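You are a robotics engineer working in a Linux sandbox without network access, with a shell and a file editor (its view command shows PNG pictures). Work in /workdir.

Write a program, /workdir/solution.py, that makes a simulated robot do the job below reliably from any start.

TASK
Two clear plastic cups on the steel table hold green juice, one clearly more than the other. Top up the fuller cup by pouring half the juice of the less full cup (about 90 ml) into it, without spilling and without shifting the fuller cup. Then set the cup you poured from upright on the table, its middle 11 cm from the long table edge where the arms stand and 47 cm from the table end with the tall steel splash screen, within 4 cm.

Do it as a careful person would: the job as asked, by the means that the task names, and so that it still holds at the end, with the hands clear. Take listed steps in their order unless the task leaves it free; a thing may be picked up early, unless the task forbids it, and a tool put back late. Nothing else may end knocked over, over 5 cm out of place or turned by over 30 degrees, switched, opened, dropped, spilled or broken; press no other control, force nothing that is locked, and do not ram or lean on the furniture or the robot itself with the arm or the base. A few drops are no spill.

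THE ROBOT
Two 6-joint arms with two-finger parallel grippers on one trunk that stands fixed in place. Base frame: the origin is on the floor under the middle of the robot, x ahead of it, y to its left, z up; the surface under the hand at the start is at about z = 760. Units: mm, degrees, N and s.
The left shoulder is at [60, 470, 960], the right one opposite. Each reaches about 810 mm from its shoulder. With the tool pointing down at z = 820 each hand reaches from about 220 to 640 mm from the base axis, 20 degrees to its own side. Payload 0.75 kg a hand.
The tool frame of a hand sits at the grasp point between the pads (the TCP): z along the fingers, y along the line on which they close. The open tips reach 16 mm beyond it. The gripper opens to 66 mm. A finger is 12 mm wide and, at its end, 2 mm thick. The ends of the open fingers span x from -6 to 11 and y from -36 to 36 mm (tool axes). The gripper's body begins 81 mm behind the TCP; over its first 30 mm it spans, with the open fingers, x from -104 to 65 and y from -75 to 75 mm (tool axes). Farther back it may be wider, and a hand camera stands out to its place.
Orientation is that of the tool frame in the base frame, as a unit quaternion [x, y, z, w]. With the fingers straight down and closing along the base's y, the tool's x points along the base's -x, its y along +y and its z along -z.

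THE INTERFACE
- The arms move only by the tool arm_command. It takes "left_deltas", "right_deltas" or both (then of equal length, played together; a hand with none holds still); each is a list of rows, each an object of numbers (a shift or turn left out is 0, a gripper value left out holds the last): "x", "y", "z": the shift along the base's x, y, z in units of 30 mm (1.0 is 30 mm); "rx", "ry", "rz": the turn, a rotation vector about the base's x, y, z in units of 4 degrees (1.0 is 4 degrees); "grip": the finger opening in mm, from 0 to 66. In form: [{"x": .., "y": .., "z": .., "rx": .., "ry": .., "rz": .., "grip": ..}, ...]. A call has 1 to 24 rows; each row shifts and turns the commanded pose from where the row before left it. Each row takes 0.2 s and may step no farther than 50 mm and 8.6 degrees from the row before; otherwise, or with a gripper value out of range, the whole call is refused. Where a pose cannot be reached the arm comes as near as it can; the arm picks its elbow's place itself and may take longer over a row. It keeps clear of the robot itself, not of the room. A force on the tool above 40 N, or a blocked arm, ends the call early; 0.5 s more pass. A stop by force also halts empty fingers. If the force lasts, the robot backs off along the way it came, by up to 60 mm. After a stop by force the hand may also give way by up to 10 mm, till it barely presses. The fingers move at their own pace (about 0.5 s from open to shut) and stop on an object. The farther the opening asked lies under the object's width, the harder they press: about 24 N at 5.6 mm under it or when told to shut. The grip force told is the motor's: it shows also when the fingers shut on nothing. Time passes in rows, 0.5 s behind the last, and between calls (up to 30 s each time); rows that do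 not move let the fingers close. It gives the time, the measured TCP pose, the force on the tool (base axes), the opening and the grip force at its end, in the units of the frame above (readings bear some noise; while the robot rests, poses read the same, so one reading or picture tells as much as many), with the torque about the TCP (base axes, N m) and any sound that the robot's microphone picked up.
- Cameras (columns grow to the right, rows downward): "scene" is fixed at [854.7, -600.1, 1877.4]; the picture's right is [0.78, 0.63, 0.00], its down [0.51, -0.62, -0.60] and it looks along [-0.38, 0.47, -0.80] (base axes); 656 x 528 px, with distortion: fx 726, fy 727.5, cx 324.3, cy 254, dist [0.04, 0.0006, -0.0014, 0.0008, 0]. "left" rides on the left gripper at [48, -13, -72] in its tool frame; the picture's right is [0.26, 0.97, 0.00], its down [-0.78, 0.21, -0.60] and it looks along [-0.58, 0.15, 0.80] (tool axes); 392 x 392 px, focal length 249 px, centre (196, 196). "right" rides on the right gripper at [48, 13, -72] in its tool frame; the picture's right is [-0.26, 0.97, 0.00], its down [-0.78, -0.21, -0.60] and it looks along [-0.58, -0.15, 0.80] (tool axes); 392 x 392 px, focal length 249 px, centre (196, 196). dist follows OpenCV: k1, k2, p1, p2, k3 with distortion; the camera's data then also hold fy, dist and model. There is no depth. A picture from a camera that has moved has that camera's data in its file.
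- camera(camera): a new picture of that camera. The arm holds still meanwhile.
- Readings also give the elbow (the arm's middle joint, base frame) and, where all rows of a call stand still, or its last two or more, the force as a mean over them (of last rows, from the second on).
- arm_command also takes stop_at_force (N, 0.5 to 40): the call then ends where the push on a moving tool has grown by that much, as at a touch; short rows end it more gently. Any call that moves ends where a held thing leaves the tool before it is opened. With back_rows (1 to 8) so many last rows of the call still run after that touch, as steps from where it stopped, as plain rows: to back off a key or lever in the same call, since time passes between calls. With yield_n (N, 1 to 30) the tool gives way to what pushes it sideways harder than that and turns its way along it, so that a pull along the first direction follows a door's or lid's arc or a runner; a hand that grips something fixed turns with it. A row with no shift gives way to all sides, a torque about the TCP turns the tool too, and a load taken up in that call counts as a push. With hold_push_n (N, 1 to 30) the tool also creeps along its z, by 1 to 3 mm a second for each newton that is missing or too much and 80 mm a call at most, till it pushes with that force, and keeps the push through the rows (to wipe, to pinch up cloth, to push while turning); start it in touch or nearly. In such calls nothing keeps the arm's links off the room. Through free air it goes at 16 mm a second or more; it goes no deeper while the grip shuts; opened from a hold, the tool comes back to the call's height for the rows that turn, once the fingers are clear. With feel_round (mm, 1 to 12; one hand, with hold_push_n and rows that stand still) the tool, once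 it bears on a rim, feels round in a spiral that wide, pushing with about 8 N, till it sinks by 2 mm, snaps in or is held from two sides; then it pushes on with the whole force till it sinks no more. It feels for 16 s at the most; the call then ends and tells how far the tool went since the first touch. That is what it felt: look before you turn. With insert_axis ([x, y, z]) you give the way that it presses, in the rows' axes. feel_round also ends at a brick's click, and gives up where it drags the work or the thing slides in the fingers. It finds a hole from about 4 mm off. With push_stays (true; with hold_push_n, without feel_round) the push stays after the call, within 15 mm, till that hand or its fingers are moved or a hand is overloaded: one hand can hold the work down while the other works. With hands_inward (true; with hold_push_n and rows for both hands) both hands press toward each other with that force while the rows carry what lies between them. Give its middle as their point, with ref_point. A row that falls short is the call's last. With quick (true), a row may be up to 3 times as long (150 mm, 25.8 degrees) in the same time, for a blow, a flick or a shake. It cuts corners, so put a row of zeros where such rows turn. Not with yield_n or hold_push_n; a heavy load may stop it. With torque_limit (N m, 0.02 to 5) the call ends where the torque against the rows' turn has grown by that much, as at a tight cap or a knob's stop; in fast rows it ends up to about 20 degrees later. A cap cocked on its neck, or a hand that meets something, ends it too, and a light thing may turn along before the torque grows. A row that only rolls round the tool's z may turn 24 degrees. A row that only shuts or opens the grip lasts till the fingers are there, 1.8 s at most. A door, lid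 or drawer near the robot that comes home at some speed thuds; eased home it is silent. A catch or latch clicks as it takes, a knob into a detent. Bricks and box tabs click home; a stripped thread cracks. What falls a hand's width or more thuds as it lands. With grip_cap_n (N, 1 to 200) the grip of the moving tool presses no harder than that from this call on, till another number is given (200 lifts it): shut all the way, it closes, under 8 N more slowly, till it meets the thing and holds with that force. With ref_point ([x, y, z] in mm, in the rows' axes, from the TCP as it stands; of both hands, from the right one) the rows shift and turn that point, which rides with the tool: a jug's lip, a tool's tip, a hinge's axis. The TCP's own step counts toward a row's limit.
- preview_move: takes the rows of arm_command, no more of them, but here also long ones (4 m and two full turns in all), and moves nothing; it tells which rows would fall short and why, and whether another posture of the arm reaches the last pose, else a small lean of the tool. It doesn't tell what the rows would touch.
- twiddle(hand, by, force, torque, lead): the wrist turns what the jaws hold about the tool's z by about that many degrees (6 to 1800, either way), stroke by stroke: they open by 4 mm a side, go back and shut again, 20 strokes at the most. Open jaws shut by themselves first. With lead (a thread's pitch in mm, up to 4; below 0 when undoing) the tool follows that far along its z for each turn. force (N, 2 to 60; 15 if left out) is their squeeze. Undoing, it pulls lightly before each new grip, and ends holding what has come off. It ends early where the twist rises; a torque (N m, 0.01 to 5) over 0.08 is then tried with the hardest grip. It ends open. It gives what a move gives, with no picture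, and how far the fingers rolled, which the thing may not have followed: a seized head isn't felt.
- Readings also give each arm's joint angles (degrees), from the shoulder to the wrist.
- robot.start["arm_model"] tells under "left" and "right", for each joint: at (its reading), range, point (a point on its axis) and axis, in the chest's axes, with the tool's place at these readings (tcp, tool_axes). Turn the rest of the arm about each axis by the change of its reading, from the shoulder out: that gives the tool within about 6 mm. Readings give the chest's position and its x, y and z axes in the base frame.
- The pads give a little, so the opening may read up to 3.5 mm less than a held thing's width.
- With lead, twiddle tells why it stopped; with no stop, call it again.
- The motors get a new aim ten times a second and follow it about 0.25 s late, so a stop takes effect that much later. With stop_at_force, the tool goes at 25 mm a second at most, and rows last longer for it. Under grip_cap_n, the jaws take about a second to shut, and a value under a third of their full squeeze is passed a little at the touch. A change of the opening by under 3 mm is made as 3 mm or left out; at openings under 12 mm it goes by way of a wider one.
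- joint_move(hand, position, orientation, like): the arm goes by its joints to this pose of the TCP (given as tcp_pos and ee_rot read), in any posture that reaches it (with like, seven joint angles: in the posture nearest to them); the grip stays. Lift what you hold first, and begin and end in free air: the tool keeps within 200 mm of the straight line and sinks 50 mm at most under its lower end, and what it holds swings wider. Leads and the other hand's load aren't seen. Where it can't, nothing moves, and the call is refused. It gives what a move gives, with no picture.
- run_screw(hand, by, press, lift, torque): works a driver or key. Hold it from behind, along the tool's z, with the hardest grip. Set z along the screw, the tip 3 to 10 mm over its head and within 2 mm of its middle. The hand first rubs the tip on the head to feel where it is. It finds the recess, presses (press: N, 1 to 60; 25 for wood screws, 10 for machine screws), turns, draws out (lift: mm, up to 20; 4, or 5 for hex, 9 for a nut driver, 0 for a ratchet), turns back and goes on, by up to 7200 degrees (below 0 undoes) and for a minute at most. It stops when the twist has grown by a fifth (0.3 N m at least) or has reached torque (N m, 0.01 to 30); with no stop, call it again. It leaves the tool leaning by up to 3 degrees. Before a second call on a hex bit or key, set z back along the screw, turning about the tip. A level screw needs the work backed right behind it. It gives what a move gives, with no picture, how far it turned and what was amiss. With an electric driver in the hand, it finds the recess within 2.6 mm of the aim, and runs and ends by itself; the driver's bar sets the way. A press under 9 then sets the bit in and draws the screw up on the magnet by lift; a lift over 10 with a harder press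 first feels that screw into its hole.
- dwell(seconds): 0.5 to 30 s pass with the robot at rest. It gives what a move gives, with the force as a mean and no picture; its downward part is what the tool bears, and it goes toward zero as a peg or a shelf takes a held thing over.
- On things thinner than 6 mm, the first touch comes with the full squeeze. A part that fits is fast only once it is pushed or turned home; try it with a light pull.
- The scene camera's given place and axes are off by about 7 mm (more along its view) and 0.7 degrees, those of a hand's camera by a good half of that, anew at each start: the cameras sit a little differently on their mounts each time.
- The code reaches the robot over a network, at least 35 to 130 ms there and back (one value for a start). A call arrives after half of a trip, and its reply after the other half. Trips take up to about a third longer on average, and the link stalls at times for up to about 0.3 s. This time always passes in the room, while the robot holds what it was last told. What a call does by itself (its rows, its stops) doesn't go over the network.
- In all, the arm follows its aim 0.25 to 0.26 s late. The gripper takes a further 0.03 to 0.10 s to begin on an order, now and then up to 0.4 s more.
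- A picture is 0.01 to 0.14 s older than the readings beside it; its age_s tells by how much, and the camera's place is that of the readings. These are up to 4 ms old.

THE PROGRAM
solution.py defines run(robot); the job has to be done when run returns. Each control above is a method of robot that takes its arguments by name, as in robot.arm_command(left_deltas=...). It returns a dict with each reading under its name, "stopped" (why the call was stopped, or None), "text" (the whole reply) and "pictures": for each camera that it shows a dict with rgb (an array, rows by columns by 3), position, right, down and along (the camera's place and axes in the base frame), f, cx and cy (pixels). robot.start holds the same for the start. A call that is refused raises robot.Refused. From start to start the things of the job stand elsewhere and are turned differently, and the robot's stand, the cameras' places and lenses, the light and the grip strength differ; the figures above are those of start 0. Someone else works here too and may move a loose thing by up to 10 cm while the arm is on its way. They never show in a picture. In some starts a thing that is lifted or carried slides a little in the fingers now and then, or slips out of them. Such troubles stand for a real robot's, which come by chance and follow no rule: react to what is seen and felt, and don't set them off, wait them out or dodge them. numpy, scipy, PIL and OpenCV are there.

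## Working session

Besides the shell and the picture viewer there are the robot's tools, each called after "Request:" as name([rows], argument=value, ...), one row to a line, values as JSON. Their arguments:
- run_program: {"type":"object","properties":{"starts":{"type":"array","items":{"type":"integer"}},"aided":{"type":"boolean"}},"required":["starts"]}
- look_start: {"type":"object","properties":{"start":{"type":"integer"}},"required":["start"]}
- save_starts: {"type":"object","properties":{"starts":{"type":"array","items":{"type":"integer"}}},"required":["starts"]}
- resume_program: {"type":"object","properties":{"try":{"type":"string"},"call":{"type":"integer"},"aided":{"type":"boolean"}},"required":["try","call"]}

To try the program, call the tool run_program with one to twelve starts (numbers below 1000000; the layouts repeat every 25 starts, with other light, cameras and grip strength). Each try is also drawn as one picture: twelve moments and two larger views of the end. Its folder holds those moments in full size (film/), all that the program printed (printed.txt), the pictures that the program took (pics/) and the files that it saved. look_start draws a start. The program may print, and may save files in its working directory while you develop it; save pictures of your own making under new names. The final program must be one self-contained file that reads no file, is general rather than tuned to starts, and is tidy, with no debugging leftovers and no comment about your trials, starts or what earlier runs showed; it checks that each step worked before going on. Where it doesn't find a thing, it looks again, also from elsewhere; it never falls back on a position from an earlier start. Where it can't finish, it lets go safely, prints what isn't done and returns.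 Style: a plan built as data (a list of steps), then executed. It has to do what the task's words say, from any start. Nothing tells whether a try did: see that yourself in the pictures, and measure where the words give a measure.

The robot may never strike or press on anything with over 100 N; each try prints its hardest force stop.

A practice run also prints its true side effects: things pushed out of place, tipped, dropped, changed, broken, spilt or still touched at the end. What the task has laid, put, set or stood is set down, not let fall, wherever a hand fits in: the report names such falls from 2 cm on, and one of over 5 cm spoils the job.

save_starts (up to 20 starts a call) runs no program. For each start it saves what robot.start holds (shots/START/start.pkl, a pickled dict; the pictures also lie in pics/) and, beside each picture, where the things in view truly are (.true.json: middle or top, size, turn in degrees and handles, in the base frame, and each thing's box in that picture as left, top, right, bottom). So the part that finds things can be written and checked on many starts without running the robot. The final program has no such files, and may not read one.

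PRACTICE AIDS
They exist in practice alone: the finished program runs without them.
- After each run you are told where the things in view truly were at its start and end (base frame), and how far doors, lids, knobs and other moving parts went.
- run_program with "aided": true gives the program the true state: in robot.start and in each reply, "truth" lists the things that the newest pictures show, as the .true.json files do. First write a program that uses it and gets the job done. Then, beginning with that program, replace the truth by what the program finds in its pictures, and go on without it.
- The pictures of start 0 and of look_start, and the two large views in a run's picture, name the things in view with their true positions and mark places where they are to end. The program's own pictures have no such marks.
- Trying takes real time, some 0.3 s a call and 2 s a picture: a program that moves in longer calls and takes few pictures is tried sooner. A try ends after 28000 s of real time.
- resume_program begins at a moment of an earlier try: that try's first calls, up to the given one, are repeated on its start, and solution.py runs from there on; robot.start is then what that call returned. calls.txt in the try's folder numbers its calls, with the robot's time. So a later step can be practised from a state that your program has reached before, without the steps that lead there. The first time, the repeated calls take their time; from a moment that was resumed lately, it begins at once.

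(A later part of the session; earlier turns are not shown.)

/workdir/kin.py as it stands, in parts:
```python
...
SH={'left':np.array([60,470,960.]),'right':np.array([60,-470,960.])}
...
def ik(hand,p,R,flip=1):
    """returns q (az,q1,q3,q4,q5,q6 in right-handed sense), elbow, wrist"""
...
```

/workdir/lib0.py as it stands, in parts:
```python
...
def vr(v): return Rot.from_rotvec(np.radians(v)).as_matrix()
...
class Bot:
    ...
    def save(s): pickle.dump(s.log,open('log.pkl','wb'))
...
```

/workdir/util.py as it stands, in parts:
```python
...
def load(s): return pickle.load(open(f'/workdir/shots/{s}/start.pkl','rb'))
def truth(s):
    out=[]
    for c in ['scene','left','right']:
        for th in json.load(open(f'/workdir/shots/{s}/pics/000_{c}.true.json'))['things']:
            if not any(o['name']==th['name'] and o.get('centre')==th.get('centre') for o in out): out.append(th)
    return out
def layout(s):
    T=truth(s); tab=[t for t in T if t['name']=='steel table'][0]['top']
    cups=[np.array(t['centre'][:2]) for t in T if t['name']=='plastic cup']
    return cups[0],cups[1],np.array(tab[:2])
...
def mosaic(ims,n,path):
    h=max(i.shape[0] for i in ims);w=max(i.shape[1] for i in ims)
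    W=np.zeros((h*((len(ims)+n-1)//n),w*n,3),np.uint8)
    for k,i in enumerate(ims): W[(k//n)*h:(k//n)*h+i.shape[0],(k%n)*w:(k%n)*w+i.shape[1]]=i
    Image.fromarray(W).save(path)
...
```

```bash
cd /workdir; cat > fr.py <<'E'
from util import *
from kin import *
import matplotlib
E
python3 fr.py; python3 - <<'E'
from util import *
from kin import *
np.set_printoptions(precision=2,suppress=True,linewidth=150)
for s in (2,8,14):
  rec=pickle.load(open(f'runs/005_start{s}/rec.pkl','rb'))
  for h in SH:
    sg=-1 if h=='left' else 1
    QC=[];Q=[];big=[]
    for hh,tag,P,R,r in rec:
        if hh!=h: continue
        q=np.array(r[h+'_joint angles'])[[0,1,3,4,5,6]]*[sg,1,1,sg,1,sg]
        QC.append(ik(h,P,R)[0]);Q.append(q);big.append(tag=='big')
    QC=np.array(QC);Q=np.array(Q);E=QC-Q;dq=np.diff(Q,axis=0);E=E[1:];big=np.array(big)[1:]
    out=[]
    for j in range(6):
        up=dq[:,j]>.25;dn=dq[:,j]<-.25
        out.append('j%d %+.2f(%.2f) %+.2f(%.2f)'%(j,E[up,j].mean(),E[up,j].std(),E[dn,j].mean(),E[dn,j].std()))
    print(s,h[0],' '.join(out))
print(np.c_[QC[8:24,1],Q[8:24,1],QC[8:24,2],Q[8:24,2],QC[8:24,0],Q[8:24,0],QC[8:24,4],Q[8:24,4]])
ims=[]
for s in (2,8,14):
    L=pickle.load(open(f'runs/005_start{s}/log.pkl','rb'))
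    ims+=[l[2]['rgb'] for l in L if l[0]=='corner']+[L[1][2]['rgb'],L[-1][2]['rgb']]
mosaic(ims,5,'pics/z.png')
E
```

```text
2 l j0 +0.03(0.37) -0.51(0.19) j1 -0.47(1.10) -2.00(0.78) j2 +1.18(0.71) +0.85(1.72) j3 +0.77(0.48) +0.59(0.43) j4 -1.30(1.45) -1.20(0.86) j5 +0.04(0.33) -0.68(0.58)
2 r j0 +0.64(0.20) +0.23(0.19) j1 +0.01(0.69) -2.04(0.32) j2 +0.92(0.86) +0.32(1.13) j3 -0.62(0.22) -1.09(0.21) j4 -0.95(1.07) -1.23(1.05) j5 +0.61(0.32) -0.01(0.28)
8 l j0 -0.15(0.12) -0.59(0.20) j1 -0.12(0.61) -1.69(1.00) j2 +1.68(0.73) +0.76(0.89) j3 +1.17(0.51) +0.57(0.47) j4 -1.47(0.90) -2.01(0.88) j5 -0.22(0.28) -0.75(0.50)
8 r j0 +0.60(0.27) +0.22(0.20) j1 +0.04(0.70) -1.55(0.89) j2 +1.31(0.66) +0.26(0.78) j3 -0.40(0.52) -0.89(0.43) j4 -0.81(0.87) -1.71(0.99) j5 +0.83(0.41) +0.09(0.48)
14 l j0 -0.06(0.17) -0.39(0.15) j1 +0.22(0.45) -1.08(0.88) j2 +0.24(0.29) -0.59(0.41) j3 +0.85(0.42) +0.45(0.40) j4 -0.04(0.46) -0.44(0.54) j5 +0.05(0.39) -0.39(0.29)
14 r j0 +0.55(0.15) +0.19(0.19) j1 +0.13(0.82) -1.55(0.51) j2 +0.42(0.99) +0.20(1.10) j3 -0.76(0.33) -1.34(0.42) j4 -1.04(1.07) -0.60(0.85) j5 +0.80(0.40) +0.06(0.34)
[[23.58 22.6  68.39 69.6  59.48 59.2  79.57 79.7 ]
 [21.53 22.6  71.54 71.9  59.95 59.6  76.49 76.7 ]
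 [19.56 20.9  74.55 74.7  60.45 59.9  73.47 73.9 ]
 [19.19 20.4  76.28 76.5  59.48 59.3  71.57 71.9 ]
 [18.87 20.2  77.94 77.9  58.5  58.3  69.75 70.3 ]
 [19.63 20.2  77.75 77.9  58.22 57.9  69.94 70.3 ]
 [20.41 20.2  77.51 77.9  57.96 57.8  70.18 70.3 ]
 [35.07 34.   48.69 50.2  70.45 70.1  93.86 93.1 ]
 [34.18 34.3  50.03 50.6  69.96 69.9  93.12 93.  ]
 [33.33 34.3  51.3  51.3  69.45 69.5  92.42 92.6 ]
 [33.35 34.3  53.4  53.9  69.14 69.2  90.55 90.4 ]
 [33.51 34.2  55.28 56.1  68.82 68.9  88.79 88.5 ]
 [32.83 34.2  56.72 56.9  68.44 68.5  87.4  87.5 ]
 [32.14 33.4  58.24 59.   68.05 68.1  85.91 85.4 ]
 [31.58 33.8  57.53 56.   55.05 54.7  87.91 90.5 ]
 [31.99 33.8  55.72 54.4  55.81 55.3  89.93 91.9 ]]Traceback (most recent call last):
  File "/workdir/fr.py", line 3, in <module>
    import matplotlib
ModuleNotFoundError: No module named 'matplotlib'
```

View /workdir/pics/z.png

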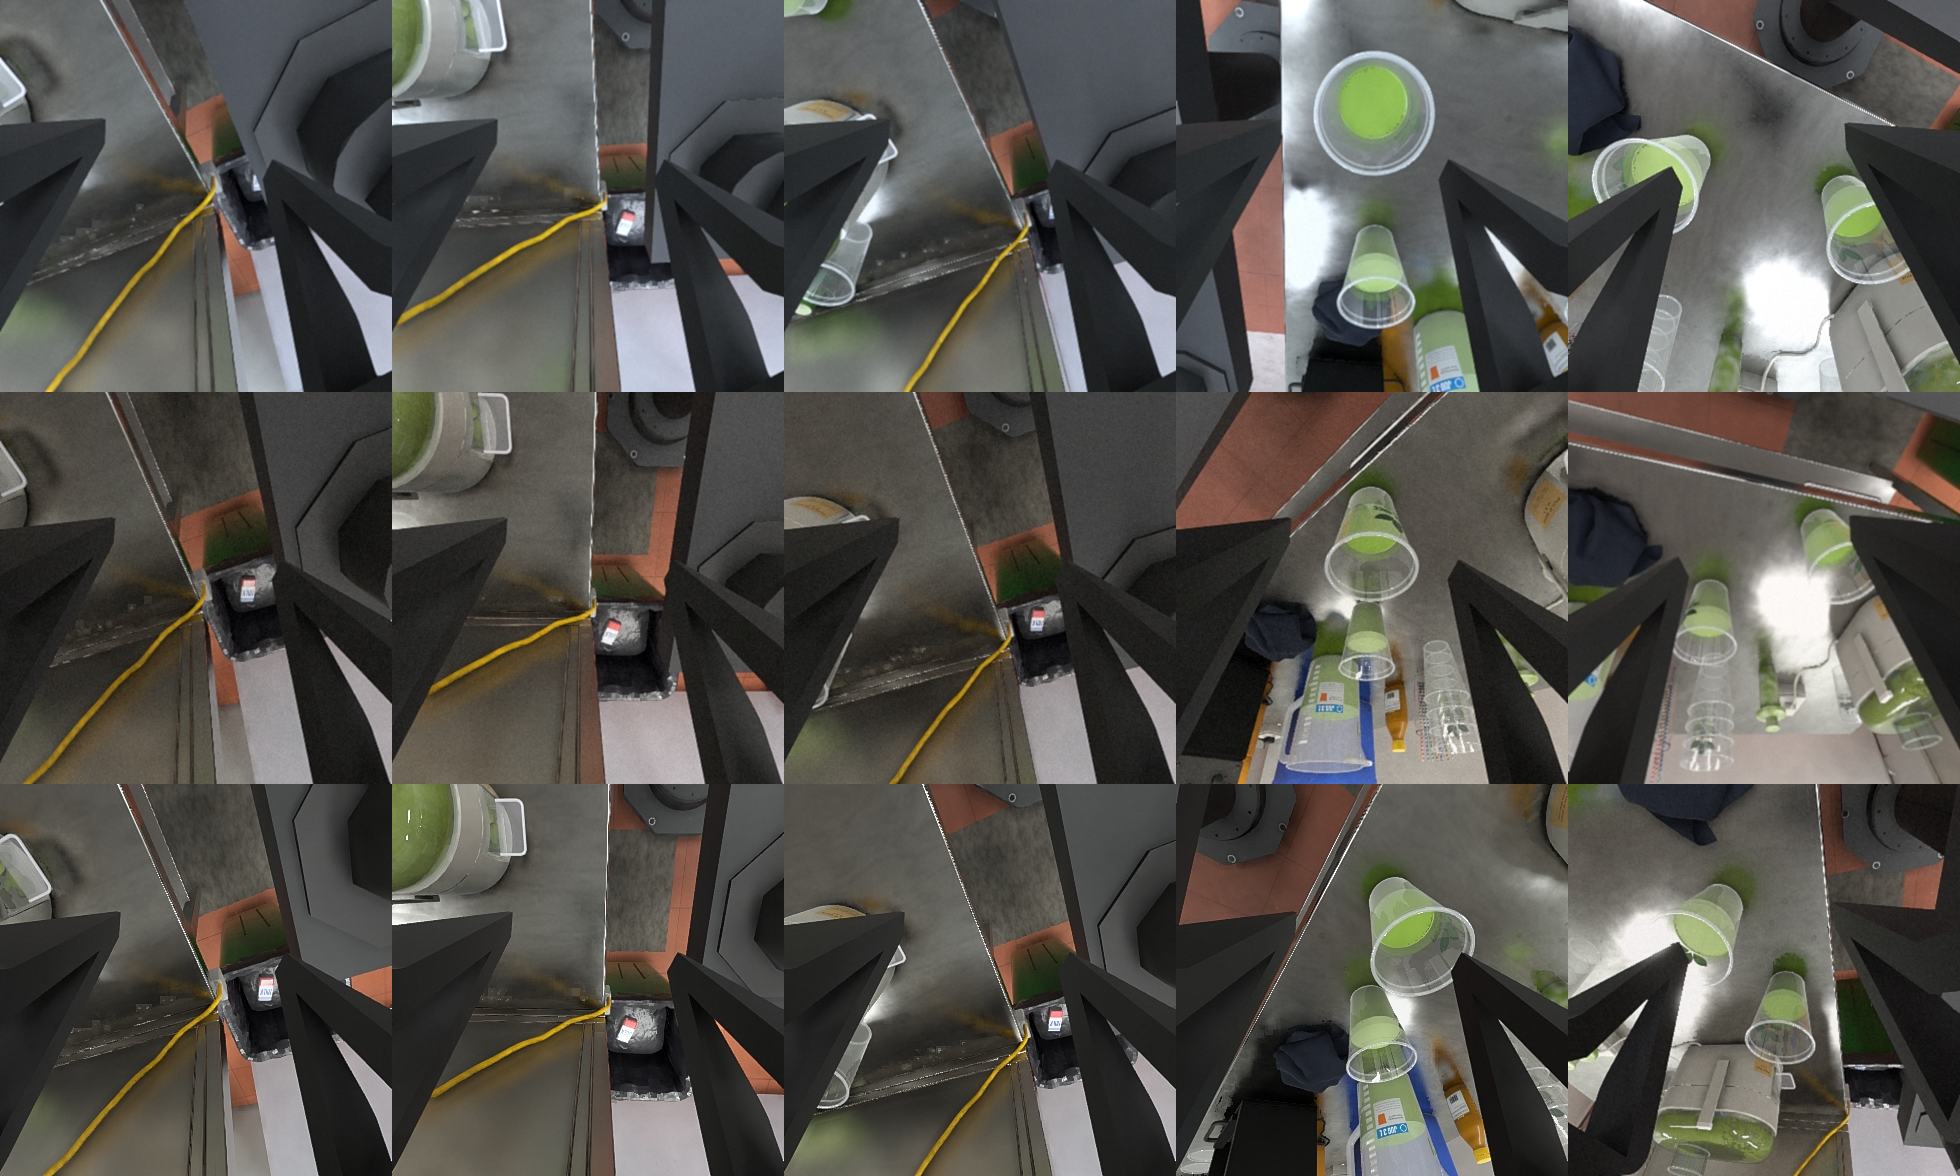

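```bash
cd /workdir; cat > fr.py <<'E'
from util import *
from kin import *
from lib0 import vr,rv
from scipy.optimize import least_squares
np.set_printoptions(precision=2,suppress=True,linewidth=150)
for s in (2,8,14):
  rec=pickle.load(open(f'runs/005_start{s}/rec.pkl','rb'));d=load(s)
  for h in SH:
    sg=-1 if h=='left' else 1
    rr=[r for r in rec if r[0]==h]
    Q=np.array([np.array(r[4][h+'_joint angles'])[[0,1,3,4,5,6]]*[sg,1,1,sg,1,sg] for r in rr]);dq=np.diff(Q,axis=0)
    S=np.where(abs(dq)>.25,np.sign(dq),0);S[[r[1]=='big' for r in rr[1:]]]=0
    def err(x): return (np.array([ik(h,r[2]+x[:3],r[3]@vr(x[3:6]))[0] for r in rr])-Q)[1:]
    def f(x): return np.r_[((err(x)-S*x[6:12]-x[12:18])*abs(S)).ravel(),x[12:18]*.5]
    o=least_squares(f,np.zeros(18),loss='soft_l1',f_scale=.2);x=o.x
    e=f(x)[:-6].reshape(-1,6)
    print(s,h,'off',x[:6],'band',x[6:12],'bias',x[12:],'rms',np.sqrt((e**2).sum(0)/abs(S).sum(0)))
    if s==8 and h=='right':
        E=err(x)
        for i in range(1,36): print(rr[i+1][1][0],dq[i],E[i],rr[i+1][4][h+'_contact_force'])
E
python3 fr.py
```

```text
2 left off [-1.18  0.48  8.52  1.08 -0.59  0.03] band [0.25 1.13 0.53 0.18 0.38 0.29] bias [-0.03 -1.44 -0.27 -0.11  0.11 -0.  ] rms [0.1  0.42 0.37 0.14 0.25 0.2 ]
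2 right off [-0.33 -1.43  6.94 -1.   -0.57  0.07] band [0.19 1.08 0.43 0.23 0.23 0.23] bias [-0.05 -1.2  -0.19  0.04 -0.15  0.  ] rms [0.1  0.46 0.23 0.12 0.2  0.15]
8 left off [-0.48  1.68  6.93  0.99 -0.39  0.04] band [0.19 0.79 0.47 0.22 0.27 0.29] bias [ 0.11 -1.2  -0.   -0.   -0.27 -0.  ] rms [0.09 0.44 0.3  0.15 0.21 0.16]
8 right off [ 0.13 -0.82  6.26 -0.89 -0.57  0.1 ] band [0.22 0.92 0.54 0.25 0.32 0.3 ] bias [-0.08 -1.07 -0.23  0.08 -0.    0.  ] rms [0.13 0.22 0.23 0.14 0.24 0.18]
s [ 0.5  0.8 -1.5 -0.3  0.7  1.1] [ 0.09 -0.2  -0.97 -0.08  0.67  0.12] [-17.7, -13.7, -8.5]
s [ 0.7  1.1 -2.1 -0.4  1.6  1. ] [ 0.14 -0.34 -0.68 -0.13  0.29  0.53] [-18.9, -13.2, -7.8]
s [ 0.8  0.   2.   0.5 -1.7  0.1] [-0.09 -1.04 -0.09  0.31  0.13  0.07] [5.3, 4.2, 3.7]
s [ 0.5  0.   1.9  0.9 -1.3  0. ] [-0.02 -1.64  0.45  0.36 -0.37 -0.33] [13.9, 9.0, 5.6]
s [0.  0.  0.3 0.5 0.6 0. ] [-0.02 -2.01 -0.21  0.16  0.42  0.26] [9.6, 5.6, -0.9]
s [ 0.  -0.1  0.   0.4  1.4  0.8] [-0.03 -2.27 -0.58  0.08  0.41  0.05] [3.4, 1.9, -5.7]
b [ -4.8 -25.8  32.2  -6.8 -29.7 -24.5] [-0.54 -2.2   0.76  0.12 -0.75 -0.66] [13.7, 7.8, 4.0]
s [-1.9 -0.2  0.8  2.1 -1.2 -3.4] [-0.53 -1.8   0.38  0.62 -0.42 -0.48] [12.9, 7.8, 4.2]
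s [-1.9  0.   0.5  2.8 -0.9 -3.2] [-0.51 -1.5   0.23  0.47 -0.23 -0.57] [10.8, 6.7, 4.9]
s [ 1.  -0.3  1.2 -0.8 -1.9  1.4] [-0.08 -2.16  0.57 -0.08 -0.61  0.31] [15.1, 6.6, 3.5]
s [ 1.3 -1.2  1.9 -1.4 -2.5  2.4] [ 0.12 -1.84  0.15 -0.2  -0.33  0.38] [13.9, 6.6, 3.8]
s [ 0.5 -0.4  1.7 -0.2 -0.8 -0.4] [-0.06 -1.71  0.02  0.26  0.02 -0.2 ] [14.6, 7.4, 3.1]
s [ 0.3 -0.1  1.4  0.2 -0.3 -0.7] [-0.01 -1.84  0.17  0.3  -0.13 -0.45] [14.6, 8.7, 3.5]
b [ 39.3  -0.7  -5.1 -14.8   9.4 126.4] [ 0.14 -0.24 -0.75 -0.04  0.02  0.43] [-4.6, -13.3, -7.5]
s [ 0.1  0.1 -0.1 -0.2  0.  -0.7] [-0.24 -0.19 -0.49  0.13 -0.37 -0.57] [-1.7, -7.9, -0.6]
s [-0.2  0.1  0.   0.  -0.5 -1.8] [-0.32 -0.14 -0.33  0.1  -0.27 -0.47] [-2.8, -5.6, 1.4]
s [ 0.7  1.1  0.  -2.5 -0.4  2.3] [ 0.19 -0.11 -0.16 -0.36 -0.66  0.45] [-1.7, -6.4, 1.3]
s [ 1.3  1.2  0.  -3.2 -0.9  3.5] [ 0.05 -0.09 -0.06 -0.12 -0.38  0.21] [0.1, -2.3, 3.8]
s [ 1.2  0.2  0.1 -1.1 -1.3  1.5] [ 0.28 -0.24  0.2  -0.43 -0.61  0.67] [0.2, 0.6, 5.7]
s [ 1.5  0.   0.5 -1.7 -1.9  2.3] [ 0.21 -0.13  0.03 -0.25 -0.19  0.4 ] [1.7, 3.3, 7.5]
b [-38.   -3.4  -0.4  28.4  11.4 -85.2] [-0.4   0.2  -1.03  0.16  0.45 -0.41] [-10.6, -6.5, -6.5]
s [-0.1  0.  -0.1  0.6  0.1  0.4] [-0.16 -0.56  0.12  0.31  0.33 -0.07] [6.2, 3.6, 4.7]
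s [0.  0.  1.  0.8 0.2 0.3] [-0.01 -1.32  0.17  0.28  0.09  0.38] [9.5, 7.9, 2.5]
s [ 0.8 -1.1  0.8 -0.7 -0.5  3. ] [ 0.   -1.65  0.27  0.13 -0.38 -0.04] [12.8, 8.0, 4.6]
s [ 0.8 -1.1  0.8 -0.9 -0.8  2.4] [ 0.08 -1.95  0.31  0.09 -0.49  0.23] [12.4, 8.8, 4.9]
s [-0.5 -0.2 -0.1  2.   1.2 -2.1] [-0.38 -1.21 -1.16  0.42  0.79 -0.15] [-2.6, -0.4, -9.3]
s [-1.1  0.  -1.8  2.3  2.9 -2.2] [-0.18 -0.59 -0.96  0.34  0.42 -0.22] [-7.6, -4.0, -8.0]
b [-13.9  16.4 -13.3  -1.5  -5.2 -64.3] [-0.12 -0.58 -0.42  0.18 -0.41 -0.08] [-14.0, -5.6, -2.5]
s [-0.1 -0.3  4.1  0.3 -5.9 -3. ] [ 0.14 -2.59  0.73  0.34 -0.78 -0.25] [17.6, 5.6, 1.8]
s [ 0.1 -2.4  5.1  0.7 -6.2 -3.4] [ 0.16 -2.27  0.69  0.45 -0.86 -0.26] [15.7, 6.2, 1.8]
s [-1.1 -1.5  2.6  2.1 -1.4 -4.4] [-0.26 -2.33  0.47  0.6  -0.35 -0.38] [14.8, 6.8, 3.1]
s [-1.6 -1.8  2.5  2.7 -0.8 -4.9] [-0.27 -1.99  0.2   0.24 -0.19 -0.14] [15.3, 6.7, 2.3]
s [-0.9  0.   0.   2.1  0.3 -2.1] [-0.19 -1.28 -0.54  0.28  0.22 -0.28] [-6.3, -0.1, -7.7]
s [-0.7  0.  -0.9  1.9  1.1 -2.1] [-0.28 -0.53 -0.4   0.45 -0.1  -0.34] [-13.5, -3.2, -5.4]
b [ 19.5  -9.8   5.7 -14.2   6.8  80.7] [ 0.13 -1.86  0.01  0.1   0.47  0.16] [9.1, 6.6, -1.4]
14 left off [-1.4   0.27  4.69  0.54 -0.62  0.1 ] band [0.18 0.88 0.5  0.24 0.28 0.24] bias [-0.1  -1.08 -0.38  0.13  0.04  0.  ] rms [0.07 0.34 0.25 0.12 0.18 0.15]
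14 right off [-1.98 -1.93 10.98 -1.28 -0.5   0.03] band [0.17 1.11 0.56 0.23 0.4  0.23] bias [ 0.03 -1.66 -0.3   0.06  0.15  0.  ] rms [0.09 0.36 0.31 0.13 0.2  0.15]
```

```bash
cd /workdir; mkdir -p src; cat > src/a_head.py <<'E'
import cv2
import numpy as np
from scipy.optimize import brentq, least_squares
from scipy.spatial.transform import Rotation

TABLE_Z = 760.0
UP = np.array([0.0, 0.0, 1.0])

# The cup, in its own frame: origin in the middle of its foot, z along its axis.
CUP_H = 125.0
RIM_R, RIM_Z, BEAD = 45.8, 123.4, 3.2
OUTER_R, INNER_R, TAPER = 31.0, 30.0, 0.115


def rot(axis, degrees):
    c, s = np.cos(np.radians(degrees)), np.sin(np.radians(degrees))
    return np.array({"x": [[1, 0, 0], [0, c, -s], [0, s, c]],
                     "y": [[c, 0, s], [0, 1, 0], [-s, 0, c]],
                     "z": [[c, -s, 0], [s, c, 0], [0, 0, 1]]}[axis], float)


def turn_of(matrix):
    return np.degrees(Rotation.from_matrix(matrix).as_rotvec())


def turned(vector):
    return cv2.Rodrigues(np.radians(np.asarray(vector, float)))[0]


def unit(v):
    return v / np.linalg.norm(v, axis=-1, keepdims=True)


def aligning(a, b):
    """The least rotation that takes direction a to direction b."""
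    axis = np.cross(a, b)
    sine = np.linalg.norm(axis)
    return turned(axis / max(sine, 1e-12) * np.degrees(np.arctan2(sine, a @ b)))


def angle_between(a, b):
    return np.degrees(np.arccos(np.clip(unit(a) @ unit(b), -1, 1)))
E
cat > src/b_view.py <<'E'


class View:
    """A picture with its camera."""

    def __init__(self, picture):
        self.rgb = np.asarray(picture["rgb"], np.float32)
        self.origin = np.array(picture["position"], float)
        axes = np.stack([picture["right"], picture["down"], picture["along"]], 1)
        self.axes = Rotation.from_matrix(axes).as_matrix()
        self.focal = np.array([picture["f"], picture.get("fy", picture["f"])])
        self.centre = np.array([picture["cx"], picture["cy"]]) - 0.5
        self.dist = np.array(picture.get("dist", np.zeros(5)), float)
        red, green, blue = np.moveaxis(self.rgb, 2, 0)
        self.white = 0.6 * blue + 0.4 * red
        self.light = green
        self.green = green - 0.5 * (red + blue)

    def project(self, points):
        local = (points - self.origin) @ self.axes
        depth = np.maximum(local[..., 2], 1.0)
        x, y = local[..., 0] / depth, local[..., 1] / depth
        k1, k2, p1, p2, k3 = self.dist
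        r2 = np.minimum(x * x + y * y, 2.0)
        gain = 1 + r2 * (k1 + r2 * (k2 + r2 * k3))
        bent = np.stack([x * gain + 2 * p1 * x * y + p2 * (r2 + 2 * x * x),
                         y * gain + 2 * p2 * x * y + p1 * (r2 + 2 * y * y)], -1)
        return bent * self.focal + self.centre

    def scale(self, points):
        """Pixels per millimetre at these points."""
        return self.focal[0] / np.maximum((points - self.origin) @ self.axes[:, 2], 1.0)

    def inside(self, pixels, margin=2):
        height, width = self.rgb.shape[:2]
        return np.all((pixels >= margin) & (pixels <= [width - 1 - margin, height - 1 - margin]), -1)

    @staticmethod
    def sample(image, pixels):
        flat = pixels.reshape(-1, pixels.shape[-2], 2).astype(np.float32)
        parts = [cv2.remap(image, part[..., 0], part[..., 1], cv2.INTER_LINEAR, borderMode=cv2.BORDER_REPLICATE)
                 for part in np.array_split(flat, 1 + len(flat) // 30000)]
        return np.concatenate(parts).reshape(pixels.shape[:-1])
E
cat > src/c_fit.py <<'E'


class Cup:
    """A cup's foot, its axis, and the height on the axis at which the juice stands."""

    def __init__(self, foot, axis=UP, level=60.0):
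        self.foot, self.axis, self.level = np.array(foot, float), unit(np.array(axis, float)), float(level)
        self.axes = aligning(UP, self.axis)

    def points(self, radius, angle, height):
        local = np.stack(np.broadcast_arrays(radius * np.cos(angle), radius * np.sin(angle), height), -1)
        return self.foot + local @ self.axes.T

    @property
    def mouth(self):
        return self.foot + CUP_H * self.axis

    def shore(self, angle, up):
        """Height of the juice's edge on the wall, where its surface is square to up."""
        n = up @ self.axes
        side = n[0] * np.cos(angle) + n[1] * np.sin(angle)
        return (n[2] * self.level - INNER_R * side) / np.maximum(n[2] + TAPER * side, 0.02)

    def facing(self, eye):
        """Middle and half width of the angles at which the wall's outside faces the eye."""
        x, y, z = (eye - self.foot) @ self.axes
        return np.arctan2(y, x), np.arccos(np.clip((OUTER_R + TAPER * z) / max(np.hypot(x, y), 1e-6), -1, 1))


RIM, WALL, FOOT, SHORE_NEAR, SHORE_FAR = range(5)


def outline_samples(cup, view, up, with_juice=True):
    """Kind, angle and height of points on the lines that the cup shows in this view."""
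    middle, half = cup.facing(view.origin)
    ring = np.linspace(-np.pi, np.pi, 72, endpoint=False)
    samples = [(RIM, middle + a, RIM_Z) for a in ring]
    if half > 0.5:
        samples += [(WALL, middle + side * half, z) for side in (-1, 1) for z in np.linspace(12, 104, 14)]
        samples += [(FOOT, middle + a, 1.0) for a in ring[::2] if abs(a) < half - 0.1]
    if with_juice:
        for a in ring:
            z = cup.shore(middle + a, up)
            if 5 < z < CUP_H - 8 and abs(abs(a) - half) > 0.12:
                samples.append((SHORE_NEAR if abs(a) < half else SHORE_FAR, middle + a, z))
    kind, angle, height = np.array(samples).T
    return kind.astype(int), angle, height


def outline_points(cup, up, kind, angle, height):
    wet = kind >= SHORE_NEAR
    height = np.where(wet, cup.shore(angle, up), height)
    radius = np.where(kind == RIM, RIM_R, np.where(wet, INNER_R, OUTER_R) + TAPER * height)
    return cup.points(radius, angle, height)


def line_strengths(view, cup, up, samples, reach):
    """How much the picture looks like each line, at offsets across it. Also the pixels and normals."""
    kind, angle, height = samples
    points = outline_points(cup, up, *samples)
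    pixels = view.project(points)
    ahead = outline_points(cup, up, kind, angle + 0.01 * (kind != WALL), height + 0.5 * (kind == WALL))
    along = unit(view.project(ahead) - pixels + 1e-9)
    normal = along[:, ::-1] * [1, -1]
    inward = view.project(cup.foot + cup.level * cup.axis) - pixels
    normal *= np.where(np.sum(normal * inward, 1) < 0, -1, 1)[:, None]
    offsets = np.arange(-reach, reach + 0.01, 0.25)
    across = pixels[:, None] + offsets[:, None] * normal[:, None]

    def beside(image, gap):
        at = across + (np.reshape(gap, (-1, 1)) * normal)[:, None]
        return sum(view.sample(image, at + k * along[:, None]) for k in (-1.0, 0.0, 1.0)) / 3

    half_bead = np.where(kind == RIM, 0.5 * BEAD * view.scale(points), 0.3)
    gap = half_bead + 1.3
    crest = (beside(view.white, 0.5 * half_bead) + beside(view.white, -0.5 * half_bead)) / 2
    a, b = beside(view.white, gap), beside(view.white, -gap)
    ridge = crest - (a + b) / 2 - 0.3 * np.abs(a - b)
    inner, outer = beside(view.light, 1.2), beside(view.light, -1.2)
    green_in, green_out = beside(view.green, 1.2), beside(view.green, -1.2)
    on_juice = np.clip((green_in - 10) / 10, 0, 1)
    near = (inner - outer) * on_juice * np.clip((green_out - 6) / 8, 0, 1) * (outer > 0.55 * inner)
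    far = (green_in - green_out + 0.4 * np.maximum(inner - outer, 0)) * on_juice
    strength = np.where((kind < SHORE_NEAR)[:, None], ridge, np.where((kind == SHORE_NEAR)[:, None], near, far))
    return np.maximum(strength, 0) * view.inside(across, 3), offsets, pixels, normal


def fit_cup(view, guess, up=None, loose=(30.0, 6.0, 30.0), reaches=(5, 4, 3, 2, 2, 1.5), with_juice=True):
    """Pull a cup's outline onto the picture. With no up, the cup stands upright in truth.

    loose tells how far off the guess may be in place, lean and level.
    The result carries support: for each kind of line, the share that was found.
    """
    spread = np.repeat(loose, (3, 2, 1))

    def varied(x):
        axis = guess.axes @ np.array([np.radians(x[3]), np.radians(x[4]), 1.0])
        return Cup(guess.foot + x[:3] + 90 * (guess.axis - unit(axis)), axis, guess.level + x[5])

    def plumb(cup):
        return cup.axis if up is None else up

    x = np.zeros(6)
    for reach in reaches:
        cup = varied(x)
        samples = outline_samples(cup, view, plumb(cup), with_juice)
        strength, offsets, pixels, normal = line_strengths(view, cup, plumb(cup), samples, reach + 1)
        peak = (strength >= np.roll(strength, 1, 1)) & (strength >= np.roll(strength, -1, 1))
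        peak[:, [0, -1]] = False
        best = np.argmax(peak * np.sqrt(strength) * np.exp(-0.5 * (offsets / reach) ** 2), 1)
        rows = np.arange(len(best))
        found = strength[rows, best] * peak[rows, best]
        target = pixels + offsets[best][:, None] * normal
        weight = np.sqrt(np.clip((found - 2) / 12, 0, 1))
        scatter = max(0.35, reach / 5)

        def misfit(x):
            cup = varied(x)
            return np.sum((view.project(outline_points(cup, plumb(cup), *samples)) - target) * normal, 1)

        error = misfit(x)
        slopes = np.stack([(misfit(x + 0.05 * e) - error) / 0.05 for e in np.eye(6)], 1)
        step = np.zeros(6)
        for softness in (4, 2, 1, 1, 1, 1):
            w = (weight / scatter) ** 2 / (1 + ((error + slopes @ step) / (1.5 * softness * scatter)) ** 2) ** 2
            normal_matrix = slopes.T @ (w[:, None] * slopes) + np.diag(spread ** -2.0)
            step = -np.linalg.solve(normal_matrix, slopes.T @ (w * error) + x / spread ** 2)
        x = x + step
    cup = varied(x)
    hit = (found > 4) & (np.abs(misfit(x)) < 0.8)
    cup.support = np.array([hit[samples[0] == k].sum() / max((samples[0] == k).sum(), 8) for k in range(5)])
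    cup.doubt = np.sqrt(np.diag(np.linalg.inv(normal_matrix)))
    cup.debug = (samples, target, normal, weight, misfit(x))
    return cup
E
cat > dbg.py <<'E'
from util import *
import glob
def lib(*names):
    g={}
    for f in sorted(glob.glob('/workdir/src/*.py')):
        if not names or f.split('/')[-1][0] in names: exec(compile(open(f).read(),f,'exec'),g)
    return g
def draw(G,view,cups,size=320,up=None,text='',whole=False):
    if whole: lo=np.zeros(2);k=size/view.rgb.shape[0];sz=(int(view.rgb.shape[1]*k),size)
    else:
        P=np.vstack([view.project(c.points(50,np.linspace(0,6.3,12),z)) for c in cups for z in (0,125)])
        m=(P.min(0)+P.max(0))/2;w=np.ptp(P,axis=0).max()*1.1;k=size/w;lo=m-w/2;sz=(size,size)
    im=cv2.warpAffine(view.rgb.astype(np.uint8),np.array([[k,0,-lo[0]*k],[0,k,-lo[1]*k]]),sz,flags=cv2.INTER_CUBIC)
    for i,c in enumerate(cups):
        u=c.axis if up is None else up
        s=G['outline_samples'](c,view,u);px=(view.project(G['outline_points'](c,u,*s))-lo)*k
        for j,(p,kd) in enumerate(zip(px,s[0])):
            if j%2==0: cv2.circle(im,tuple(int(v) for v in np.round(p*4)),4,[(255,0,0),(255,0,255),(255,128,0),(0,0,255),(0,90,255)][kd],-1,cv2.LINE_AA,2)
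    for i,t in enumerate(text.split('\n')):
        cv2.putText(im,t,(2,12+13*i),0,.4,(0,0,0),3);cv2.putText(im,t,(2,12+13*i),0,.4,(255,255,0),1)
    return im
np.set_printoptions(precision=2,suppress=True,linewidth=170)
E
cat > t1.py <<'E'
from dbg import *
G=lib();globals().update(G)
def brute(v,c,lv,span=45):
    # crude image-plane search for bootstrapping
    best=None;d=np.linalg.norm(c-v.origin);out=[]
    cup=Cup(c,UP,lv);s=outline_samples(cup,v,UP,False)
    R=np.maximum(v.white-cv2.GaussianBlur(v.white,(0,0),2),0);R=cv2.GaussianBlur(np.sqrt(R),(0,0),1)
    g=np.arange(-span,span+1,2.);D=np.stack(np.meshgrid(g,g,[-8,0,8]),-1).reshape(-1,3)
    sc=v.sample(R,v.project(outline_points(cup,UP,*s)[None]+D[:,None])).mean(1)
    c=c+D[sc.argmax()]
    fits=[fit_cup(v,Cup(c,UP,lv+k)) for k in(-8,0,8)]
    return max(fits,key=lambda f:f.support.sum())
if __name__=='__main__':
    ims=[];res=[]
    for s in (2,8,14):
        L=pickle.load(open(f'runs/005_start{s}/log.pkl','rb'));a,b,t=layout(s)
        for l in L:
            if l[0]!='look': continue
            v=View(l[2]);fs=[]
            for c,lv in((a,52),(b,75)):
                f=brute(v,np.array([*c,760.]),lv);fs.append(f)
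                ims.append(draw(G,v,[f],240,text=f'{s} {f.level:.1f} {f.support}'))
            res.append((s,l,fs))
    pickle.dump([(s,l,[(f.foot,f.axis,f.level,f.support) for f in fs]) for s,l,fs in res],open('fits.pkl','wb'))
    mosaic(ims[28:60],8,'pics/z.png')
E
time python3 t1.py
```

```text
real	0m32.006s
user	0m27.852s
sys	0m3.083s
```

View /workdir/pics/z.png

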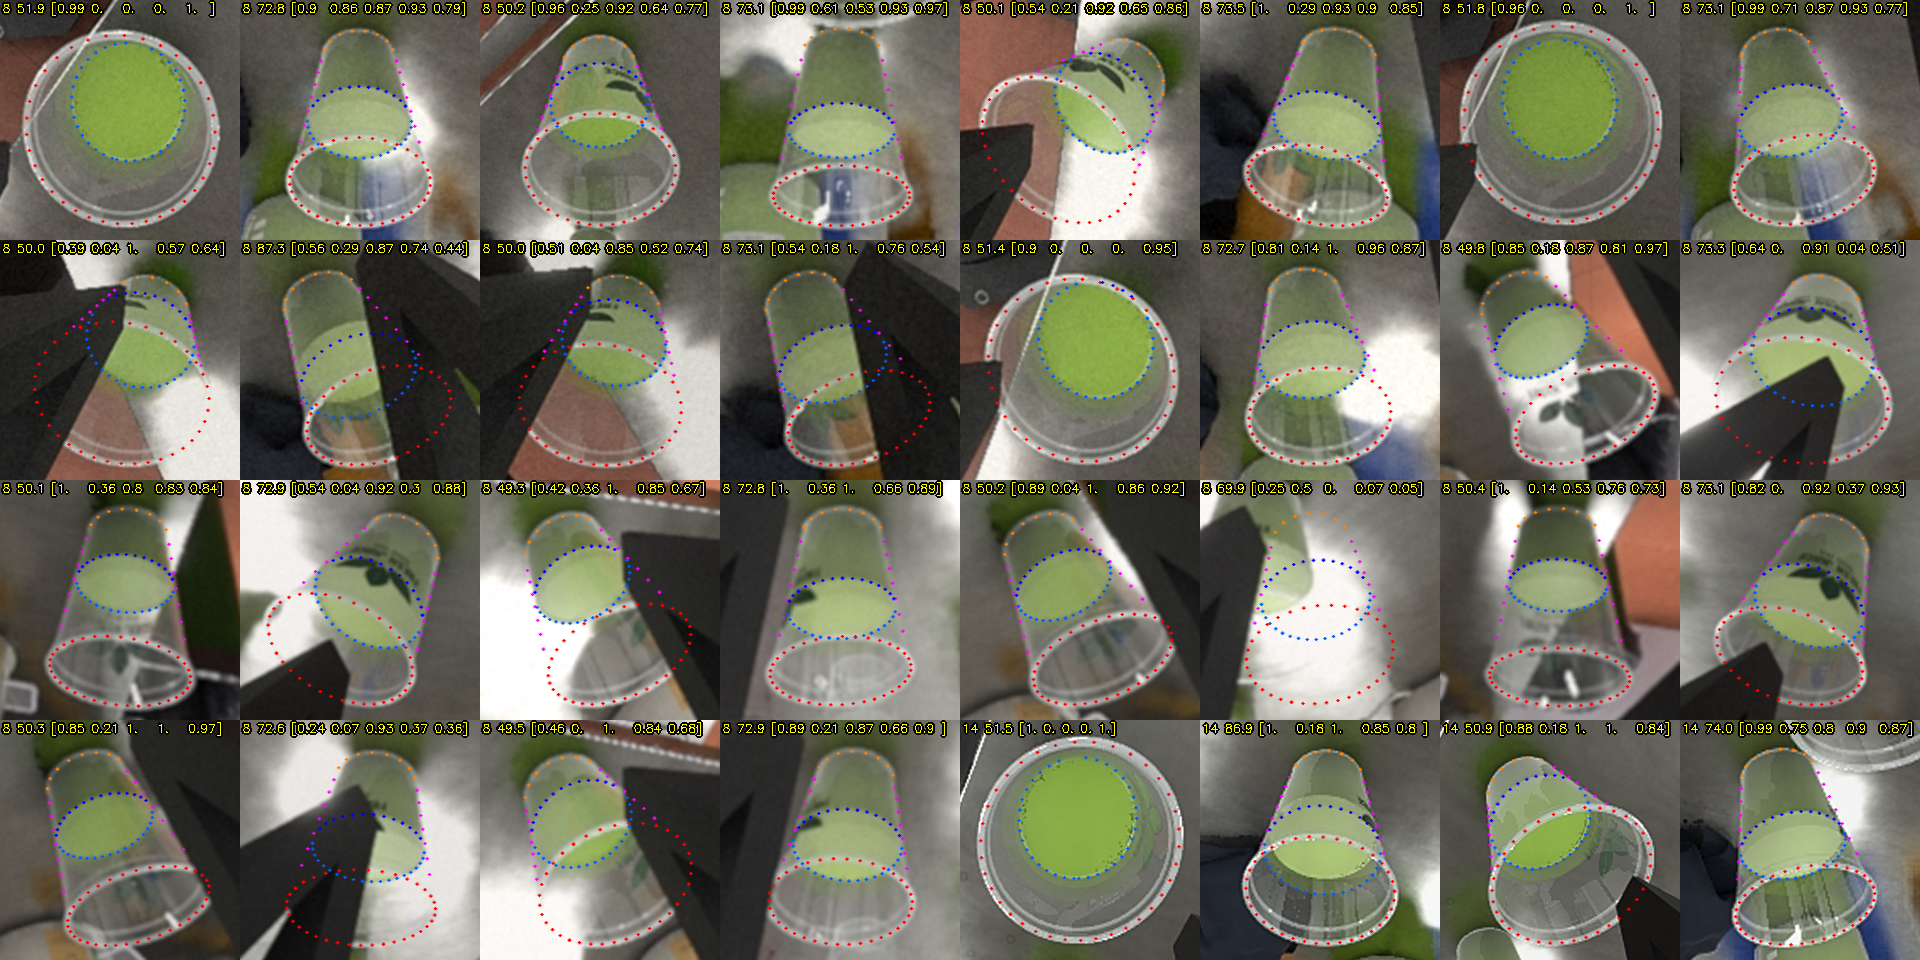

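```bash
cd /workdir; cat > t2.py <<'E'
from dbg import *
G=lib();globals().update(G)
R=pickle.load(open('fits.pkl','rb'))
names=['RIM_R','OUTER_R','INNER_R','TAPER']
for it in range(3):
    data=[]
    for s,l,fs in R:
        v=View(l[2])
        for f,lv in zip(fs,(51,73)):
            if f[3][0]<.75 or abs(f[2]-lv)>5: continue
            c=fit_cup(v,Cup(*f[:3]),reaches=(2,2,2));data.append((v,c))
    # gauss-newton on shape with per-cup poses marginalised
    H=np.zeros((4,4));g=np.zeros(4)
    for v,c in data:
        sm,tg,n,w,e=c.debug;w=(w/(1+(e/.6)**2))**2
        def m(x):
            cc=Cup(c.foot+x[:3],c.axes@[np.radians(x[3]),np.radians(x[4]),1],c.level+x[5]);return np.sum((v.project(outline_points(cc,cc.axis,*sm))-tg)*n,1)
        e=m(np.zeros(6));J=np.stack([(m(.02*k)-e)/.02 for k in np.eye(6)],1);K=[]
        for nm in names:
            G[nm]+=1e-3;K.append((m(np.zeros(6))-e)/1e-3);G[nm]-=1e-3
        K=np.stack(K,1);W=np.diag(w);P=W-W@J@np.linalg.inv(J.T@W@J+1e-3*np.eye(6))@J.T@W
        H+=K.T@P@K;g+=K.T@P@e
    d=-np.linalg.solve(H,g)
    for nm,x in zip(names,d): G[nm]+=x
    print(len(data),[round(G[n],4) for n in names],np.sqrt(np.diag(np.linalg.inv(H)))*.4)
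for k in range(5):
    for lo,hi in ((0,30),(30,60),(60,80),(80,130)):
        e=np.concatenate([(c.debug[4]/v.scale(c.foot+[0,0,70]))[(c.debug[0][0]==k)&(c.debug[3]>.6)&(c.debug[0][2]>=lo)&(c.debug[0][2]<hi)] for v,c in data])
        if len(e): print(k,lo,len(e),np.percentile(e,[25,50,75]))
for s,l,fs in R:
    v=View(l[2]);a,b,t=layout(s);h=l[1]
    if min(f[3][0] for f in fs)<.45 or abs(fs[0][2]-51)>5 or abs(fs[1][2]-73)>5: continue
    cs=[fit_cup(v,Cup(*f[:3]),reaches=(2,2,2)) for f in fs]
    P=np.array([c.foot+z*c.axis for c in cs for z in (0,125)]);Q=np.array([[*c,760+z] for c in(a,b) for z in (0,125)])
    Rr=Rotation.align_vectors(Q-Q.mean(0),P-P.mean(0))[0].as_matrix()
    tcp=np.array(l[3][h+'_tcp_pos']);T=Rotation.from_quat(l[3][h+'_ee_rot']).as_matrix()
    res=np.abs((P-P.mean(0))@Rr.T-(Q-Q.mean(0))).max()
    print(s,h[0],'rot',turn_of(Rr),'tool',T.T@turn_of(Rr),'dTCP',(Rr@(tcp-P.mean(0))+Q.mean(0)-tcp).round(1),'res %.1f'%res,'lv %.1f %.1f'%(cs[0].level,cs[1].level),np.array(l[3][h+'_joint angles']).round().astype(int)[[0,1,3,4,5,6]])
E
time python3 t2.py
```

```text
56 [np.float64(45.7585), np.float64(29.6842), np.float64(29.317), np.float64(0.1214)] [0.07 0.12 0.11 0.  ]
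56 [np.float64(45.5268), np.float64(28.7335), np.float64(28.8562), np.float64(0.1237)] [0.06 0.1  0.09 0.  ]
56 [np.float64(45.3925), np.float64(28.2886), np.float64(28.712), np.float64(0.1234)] [0.06 0.08 0.08 0.  ]
0 80 3756 [-0.04  0.01  0.12]
1 0 268 [-0.57 -0.35 -0.02]
1 30 328 [-0.73 -0.38  0.  ]
1 60 223 [-1.   -0.63 -0.32]
1 80 284 [-1.15 -0.48 -0.28]
2 0 615 [-0.01  0.03  0.32]
3 30 522 [-0.36 -0.01  0.28]
3 60 630 [-0.32  0.02  0.39]
4 30 1399 [-0.26  0.01  0.28]
4 60 1002 [-0.33  0.01  0.38]
2 l rot [ 2.44 -1.16 -2.96] tool [-2.06  1.2   3.22] dTCP [10.5  3.8 -2.3] res 1.2 lv 53.0 74.0 [67  5 91 -4 80 12]
2 l rot [ 2.25 -0.51 -2.56] tool [-0.58  2.35  2.45] dTCP [ 5.5  0.5 -3.3] res 1.5 lv 53.8 74.6 [ 53  28  60  -2  97 -41]
2 l rot [ 2.17 -0.75 -2.21] tool [-2.39  0.69  1.99] dTCP [ 7.8  5.  -2.9] res 1.8 lv 52.9 74.3 [ 67  39  38  -2 112  25]
2 l rot [-1.98 -0.6  -1.83] tool [-0.91 -1.55  2.09] dTCP [-0.3 22.5 -7.1] res 14.6 lv 52.8 73.7 [ 41  26  66   7  92 -64]
2 l rot [ 2.63 -0.26 -1.85] tool [1.05 2.05 2.26] dTCP [ 3.1 -2.  -3.6] res 1.6 lv 52.9 74.6 [ 51  26  53 -11  98 -79]
2 l rot [ 2.41 -1.31 -2.85] tool [-2.43  0.32  3.1 ] dTCP [10.3  4.6 -1. ] res 1.2 lv 52.6 74.0 [ 74  19  78 -10  84  30]
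2 l rot [ 2.13 -0.94 -2.64] tool [-2.34  1.57  2.11] dTCP [ 6.2  3.5 -4.2] res 1.9 lv 54.3 74.9 [ 56  38  43   6 109   0]
2 r rot [ 0.09 -0.74 -1.02] tool [ 0.26 -0.48  1.14] dTCP [ 5.3  2.  -6.1] res 1.7 lv 52.7 74.3 [ 69  29  46  -3 116  28]
2 r rot [-0.85 -0.38 -0.32] tool [0.35 0.89 0.26] dTCP [ 0.8  5.7 -7. ] res 1.1 lv 51.9 74.9 [ 36   4  98  10  73 -62]
2 r rot [-0.27 -1.07 -0.73] tool [0.88 0.41 0.9 ] dTCP [ 0.2  3.  -8.3] res 1.7 lv 52.3 75.3 [ 50  24  58  -6 106 -51]
2 r rot [ 0.05 -0.82 -0.65] tool [ 0.48 -0.48  0.8 ] dTCP [ 5.8  3.5 -5.5] res 1.8 lv 52.4 74.7 [69 24 66 -6 99 22]
2 r rot [-0.58 -0.71 -0.6 ] tool [0.52 0.79 0.57] dTCP [ 0.9  4.6 -7.8] res 1.4 lv 52.0 74.6 [ 42   8  83  -2  88 -63]
2 r rot [-0.2  -0.76 -0.59] tool [0.74 0.01 0.64] dTCP [ 4.4  4.  -6.4] res 1.5 lv 52.4 74.8 [ 59   8  80  -5  94 -15]
2 r rot [-0.4  -0.81 -0.74] tool [ 0.63 -0.4   0.9 ] dTCP [ 2.5  2.7 -7.2] res 1.8 lv 52.9 74.9 [ 57  38  43   7 111  19]
8 l rot [-0.96  1.52  2.34] tool [ 1.92 -0.28 -2.22] dTCP [ 0.3  2.6 -2.4] res 1.0 lv 54.2 74.1 [ 55  34  50   0  99 -11]
8 l rot [-1.11  1.77  2.8 ] tool [ 1.55  0.24 -3.12] dTCP [ 1.6  1.5 -3.2] res 0.5 lv 52.9 73.8 [64  5 95 -7 71  7]
8 l rot [-1.07  1.74  2.32] tool [ 1.46 -1.47 -2.29] dTCP [-1.9  0.1 -1. ] res 1.0 lv 52.9 74.7 [ 39  32  56  12  96 -50]
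8 l rot [-1.18  1.52  2.35] tool [ 2.03 -0.42 -2.22] dTCP [ 0.5  3.  -3. ] res 1.1 lv 54.2 74.2 [ 59  37  47  -8  99 -15]
8 l rot [-1.66  1.89  2.41] tool [ 0.77 -2.08 -2.68] dTCP [-1.5  0.6 -3.6] res 1.1 lv 52.7 74.3 [ 42  26  59  -3  88 -81]
8 l rot [-1.15  1.43  2.21] tool [ 1.83 -0.84 -2.05] dTCP [-0.1  2.7 -3.7] res 1.2 lv 53.8 74.0 [ 54  36  42  -3 107 -27]
8 r rot [ 0.98 -0.41 -1.89] tool [ 0.58 -1.3   1.64] dTCP [-0.1  6.3 -4.3] res 1.0 lv 51.4 75.0 [ 33  25  67  10  94 -57]
8 r rot [ 1.72 -0.18 -1.72] tool [ 0.94 -1.18  1.92] dTCP [ 2.3  6.3 -3. ] res 0.7 lv 51.5 74.2 [ 31   1 100   4  66 -79]
8 r rot [ 1.38 -0.09 -1.81] tool [ 1.1  -0.95  1.75] dTCP [ 2.1  6.4 -3. ] res 0.5 lv 51.4 74.7 [ 22  11  90  15  72 -97]
8 r rot [ 0.96  0.52 -1.87] tool [-0.9  -0.11  1.97] dTCP [ 1.8  5.2 -3.8] res 1.2 lv 52.0 74.4 [64  5 86 -1 83 33]
14 l rot [-2.7   1.69  0.16] tool [ 2.45 -1.96 -0.57] dTCP [-4.9 -3.8 -4.3] res 0.9 lv 53.5 74.8 [ 58   4  99 -12  75 -10]
14 l rot [-3.05  1.24  0.1 ] tool [ 3.18 -0.86  0.07] dTCP [-3.5 -5.6 -1.1] res 1.1 lv 53.7 74.3 [53  5 88  7 86 16]
14 l rot [-2.96  1.58 -0.26] tool [ 3.12 -1.16  0.49] dTCP [-5.  -3.9 -3.6] res 1.1 lv 53.3 74.4 [58 13 75 -2 97  9]
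14 l rot [-3.28  0.59 -0.33] tool [-0.05 -3.22  0.91] dTCP [-5.6 -3.2 -3.6] res 1.3 lv 52.7 74.7 [ 35  29  52   3 109 -65]
14 l rot [-3.38  1.02  0.25] tool [ 0.93 -3.4   0.26] dTCP [-5.1 -4.  -2.4] res 1.3 lv 53.5 75.0 [ 41  26  69   2  93 -51]
14 l rot [-3.14  1.06  0.15] tool [ 3.17 -0.93  0.36] dTCP [-2.7 -5.9 -0.3] res 1.3 lv 53.1 74.4 [48 14 77 11 92 13]
14 r rot [ 1.98 -1.77  3.65] tool [-1.23 -2.59 -3.49] dTCP [-3.6  9.8  5.3] res 1.4 lv 51.8 74.8 [70 34 50 -4 93 42]
14 r rot [ 1.58 -1.54  3.64] tool [ 2.04 -1.61 -3.37] dTCP [-5.6  8.   4.7] res 1.3 lv 52.2 74.7 [ 55  34  56  -6  90 -44]
14 r rot [ 1.7  -1.63  3.89] tool [ 1.61 -2.26 -3.6 ] dTCP [-4.7  8.   4.6] res 1.2 lv 51.9 73.8 [ 57  19  74  -7  84 -30]
real	0m10.716s
user	0m10.580s
sys	0m0.311s
```

```bash
cd /workdir; cat > t3.py <<'E'
from dbg import *
G=lib();globals().update(G)
R=pickle.load(open('fits.pkl','rb'))
L=pickle.load(open('runs/004_start0/log.pkl','rb'))
ims=[cv2.resize(L[1][2]['rgb'][0:200,25:235],(700,666),interpolation=cv2.INTER_CUBIC),cv2.resize(L[12][2]['rgb'][175:345,95:255],(627,666),interpolation=cv2.INTER_CUBIC),cv2.resize(L[8][2]['rgb'][145:295,135:255],(533,666),interpolation=cv2.INTER_CUBIC)]
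Image.fromarray(np.hstack(ims)).save('pics/z.png')
E
python3 t3.py
```

```text
(no output)
```

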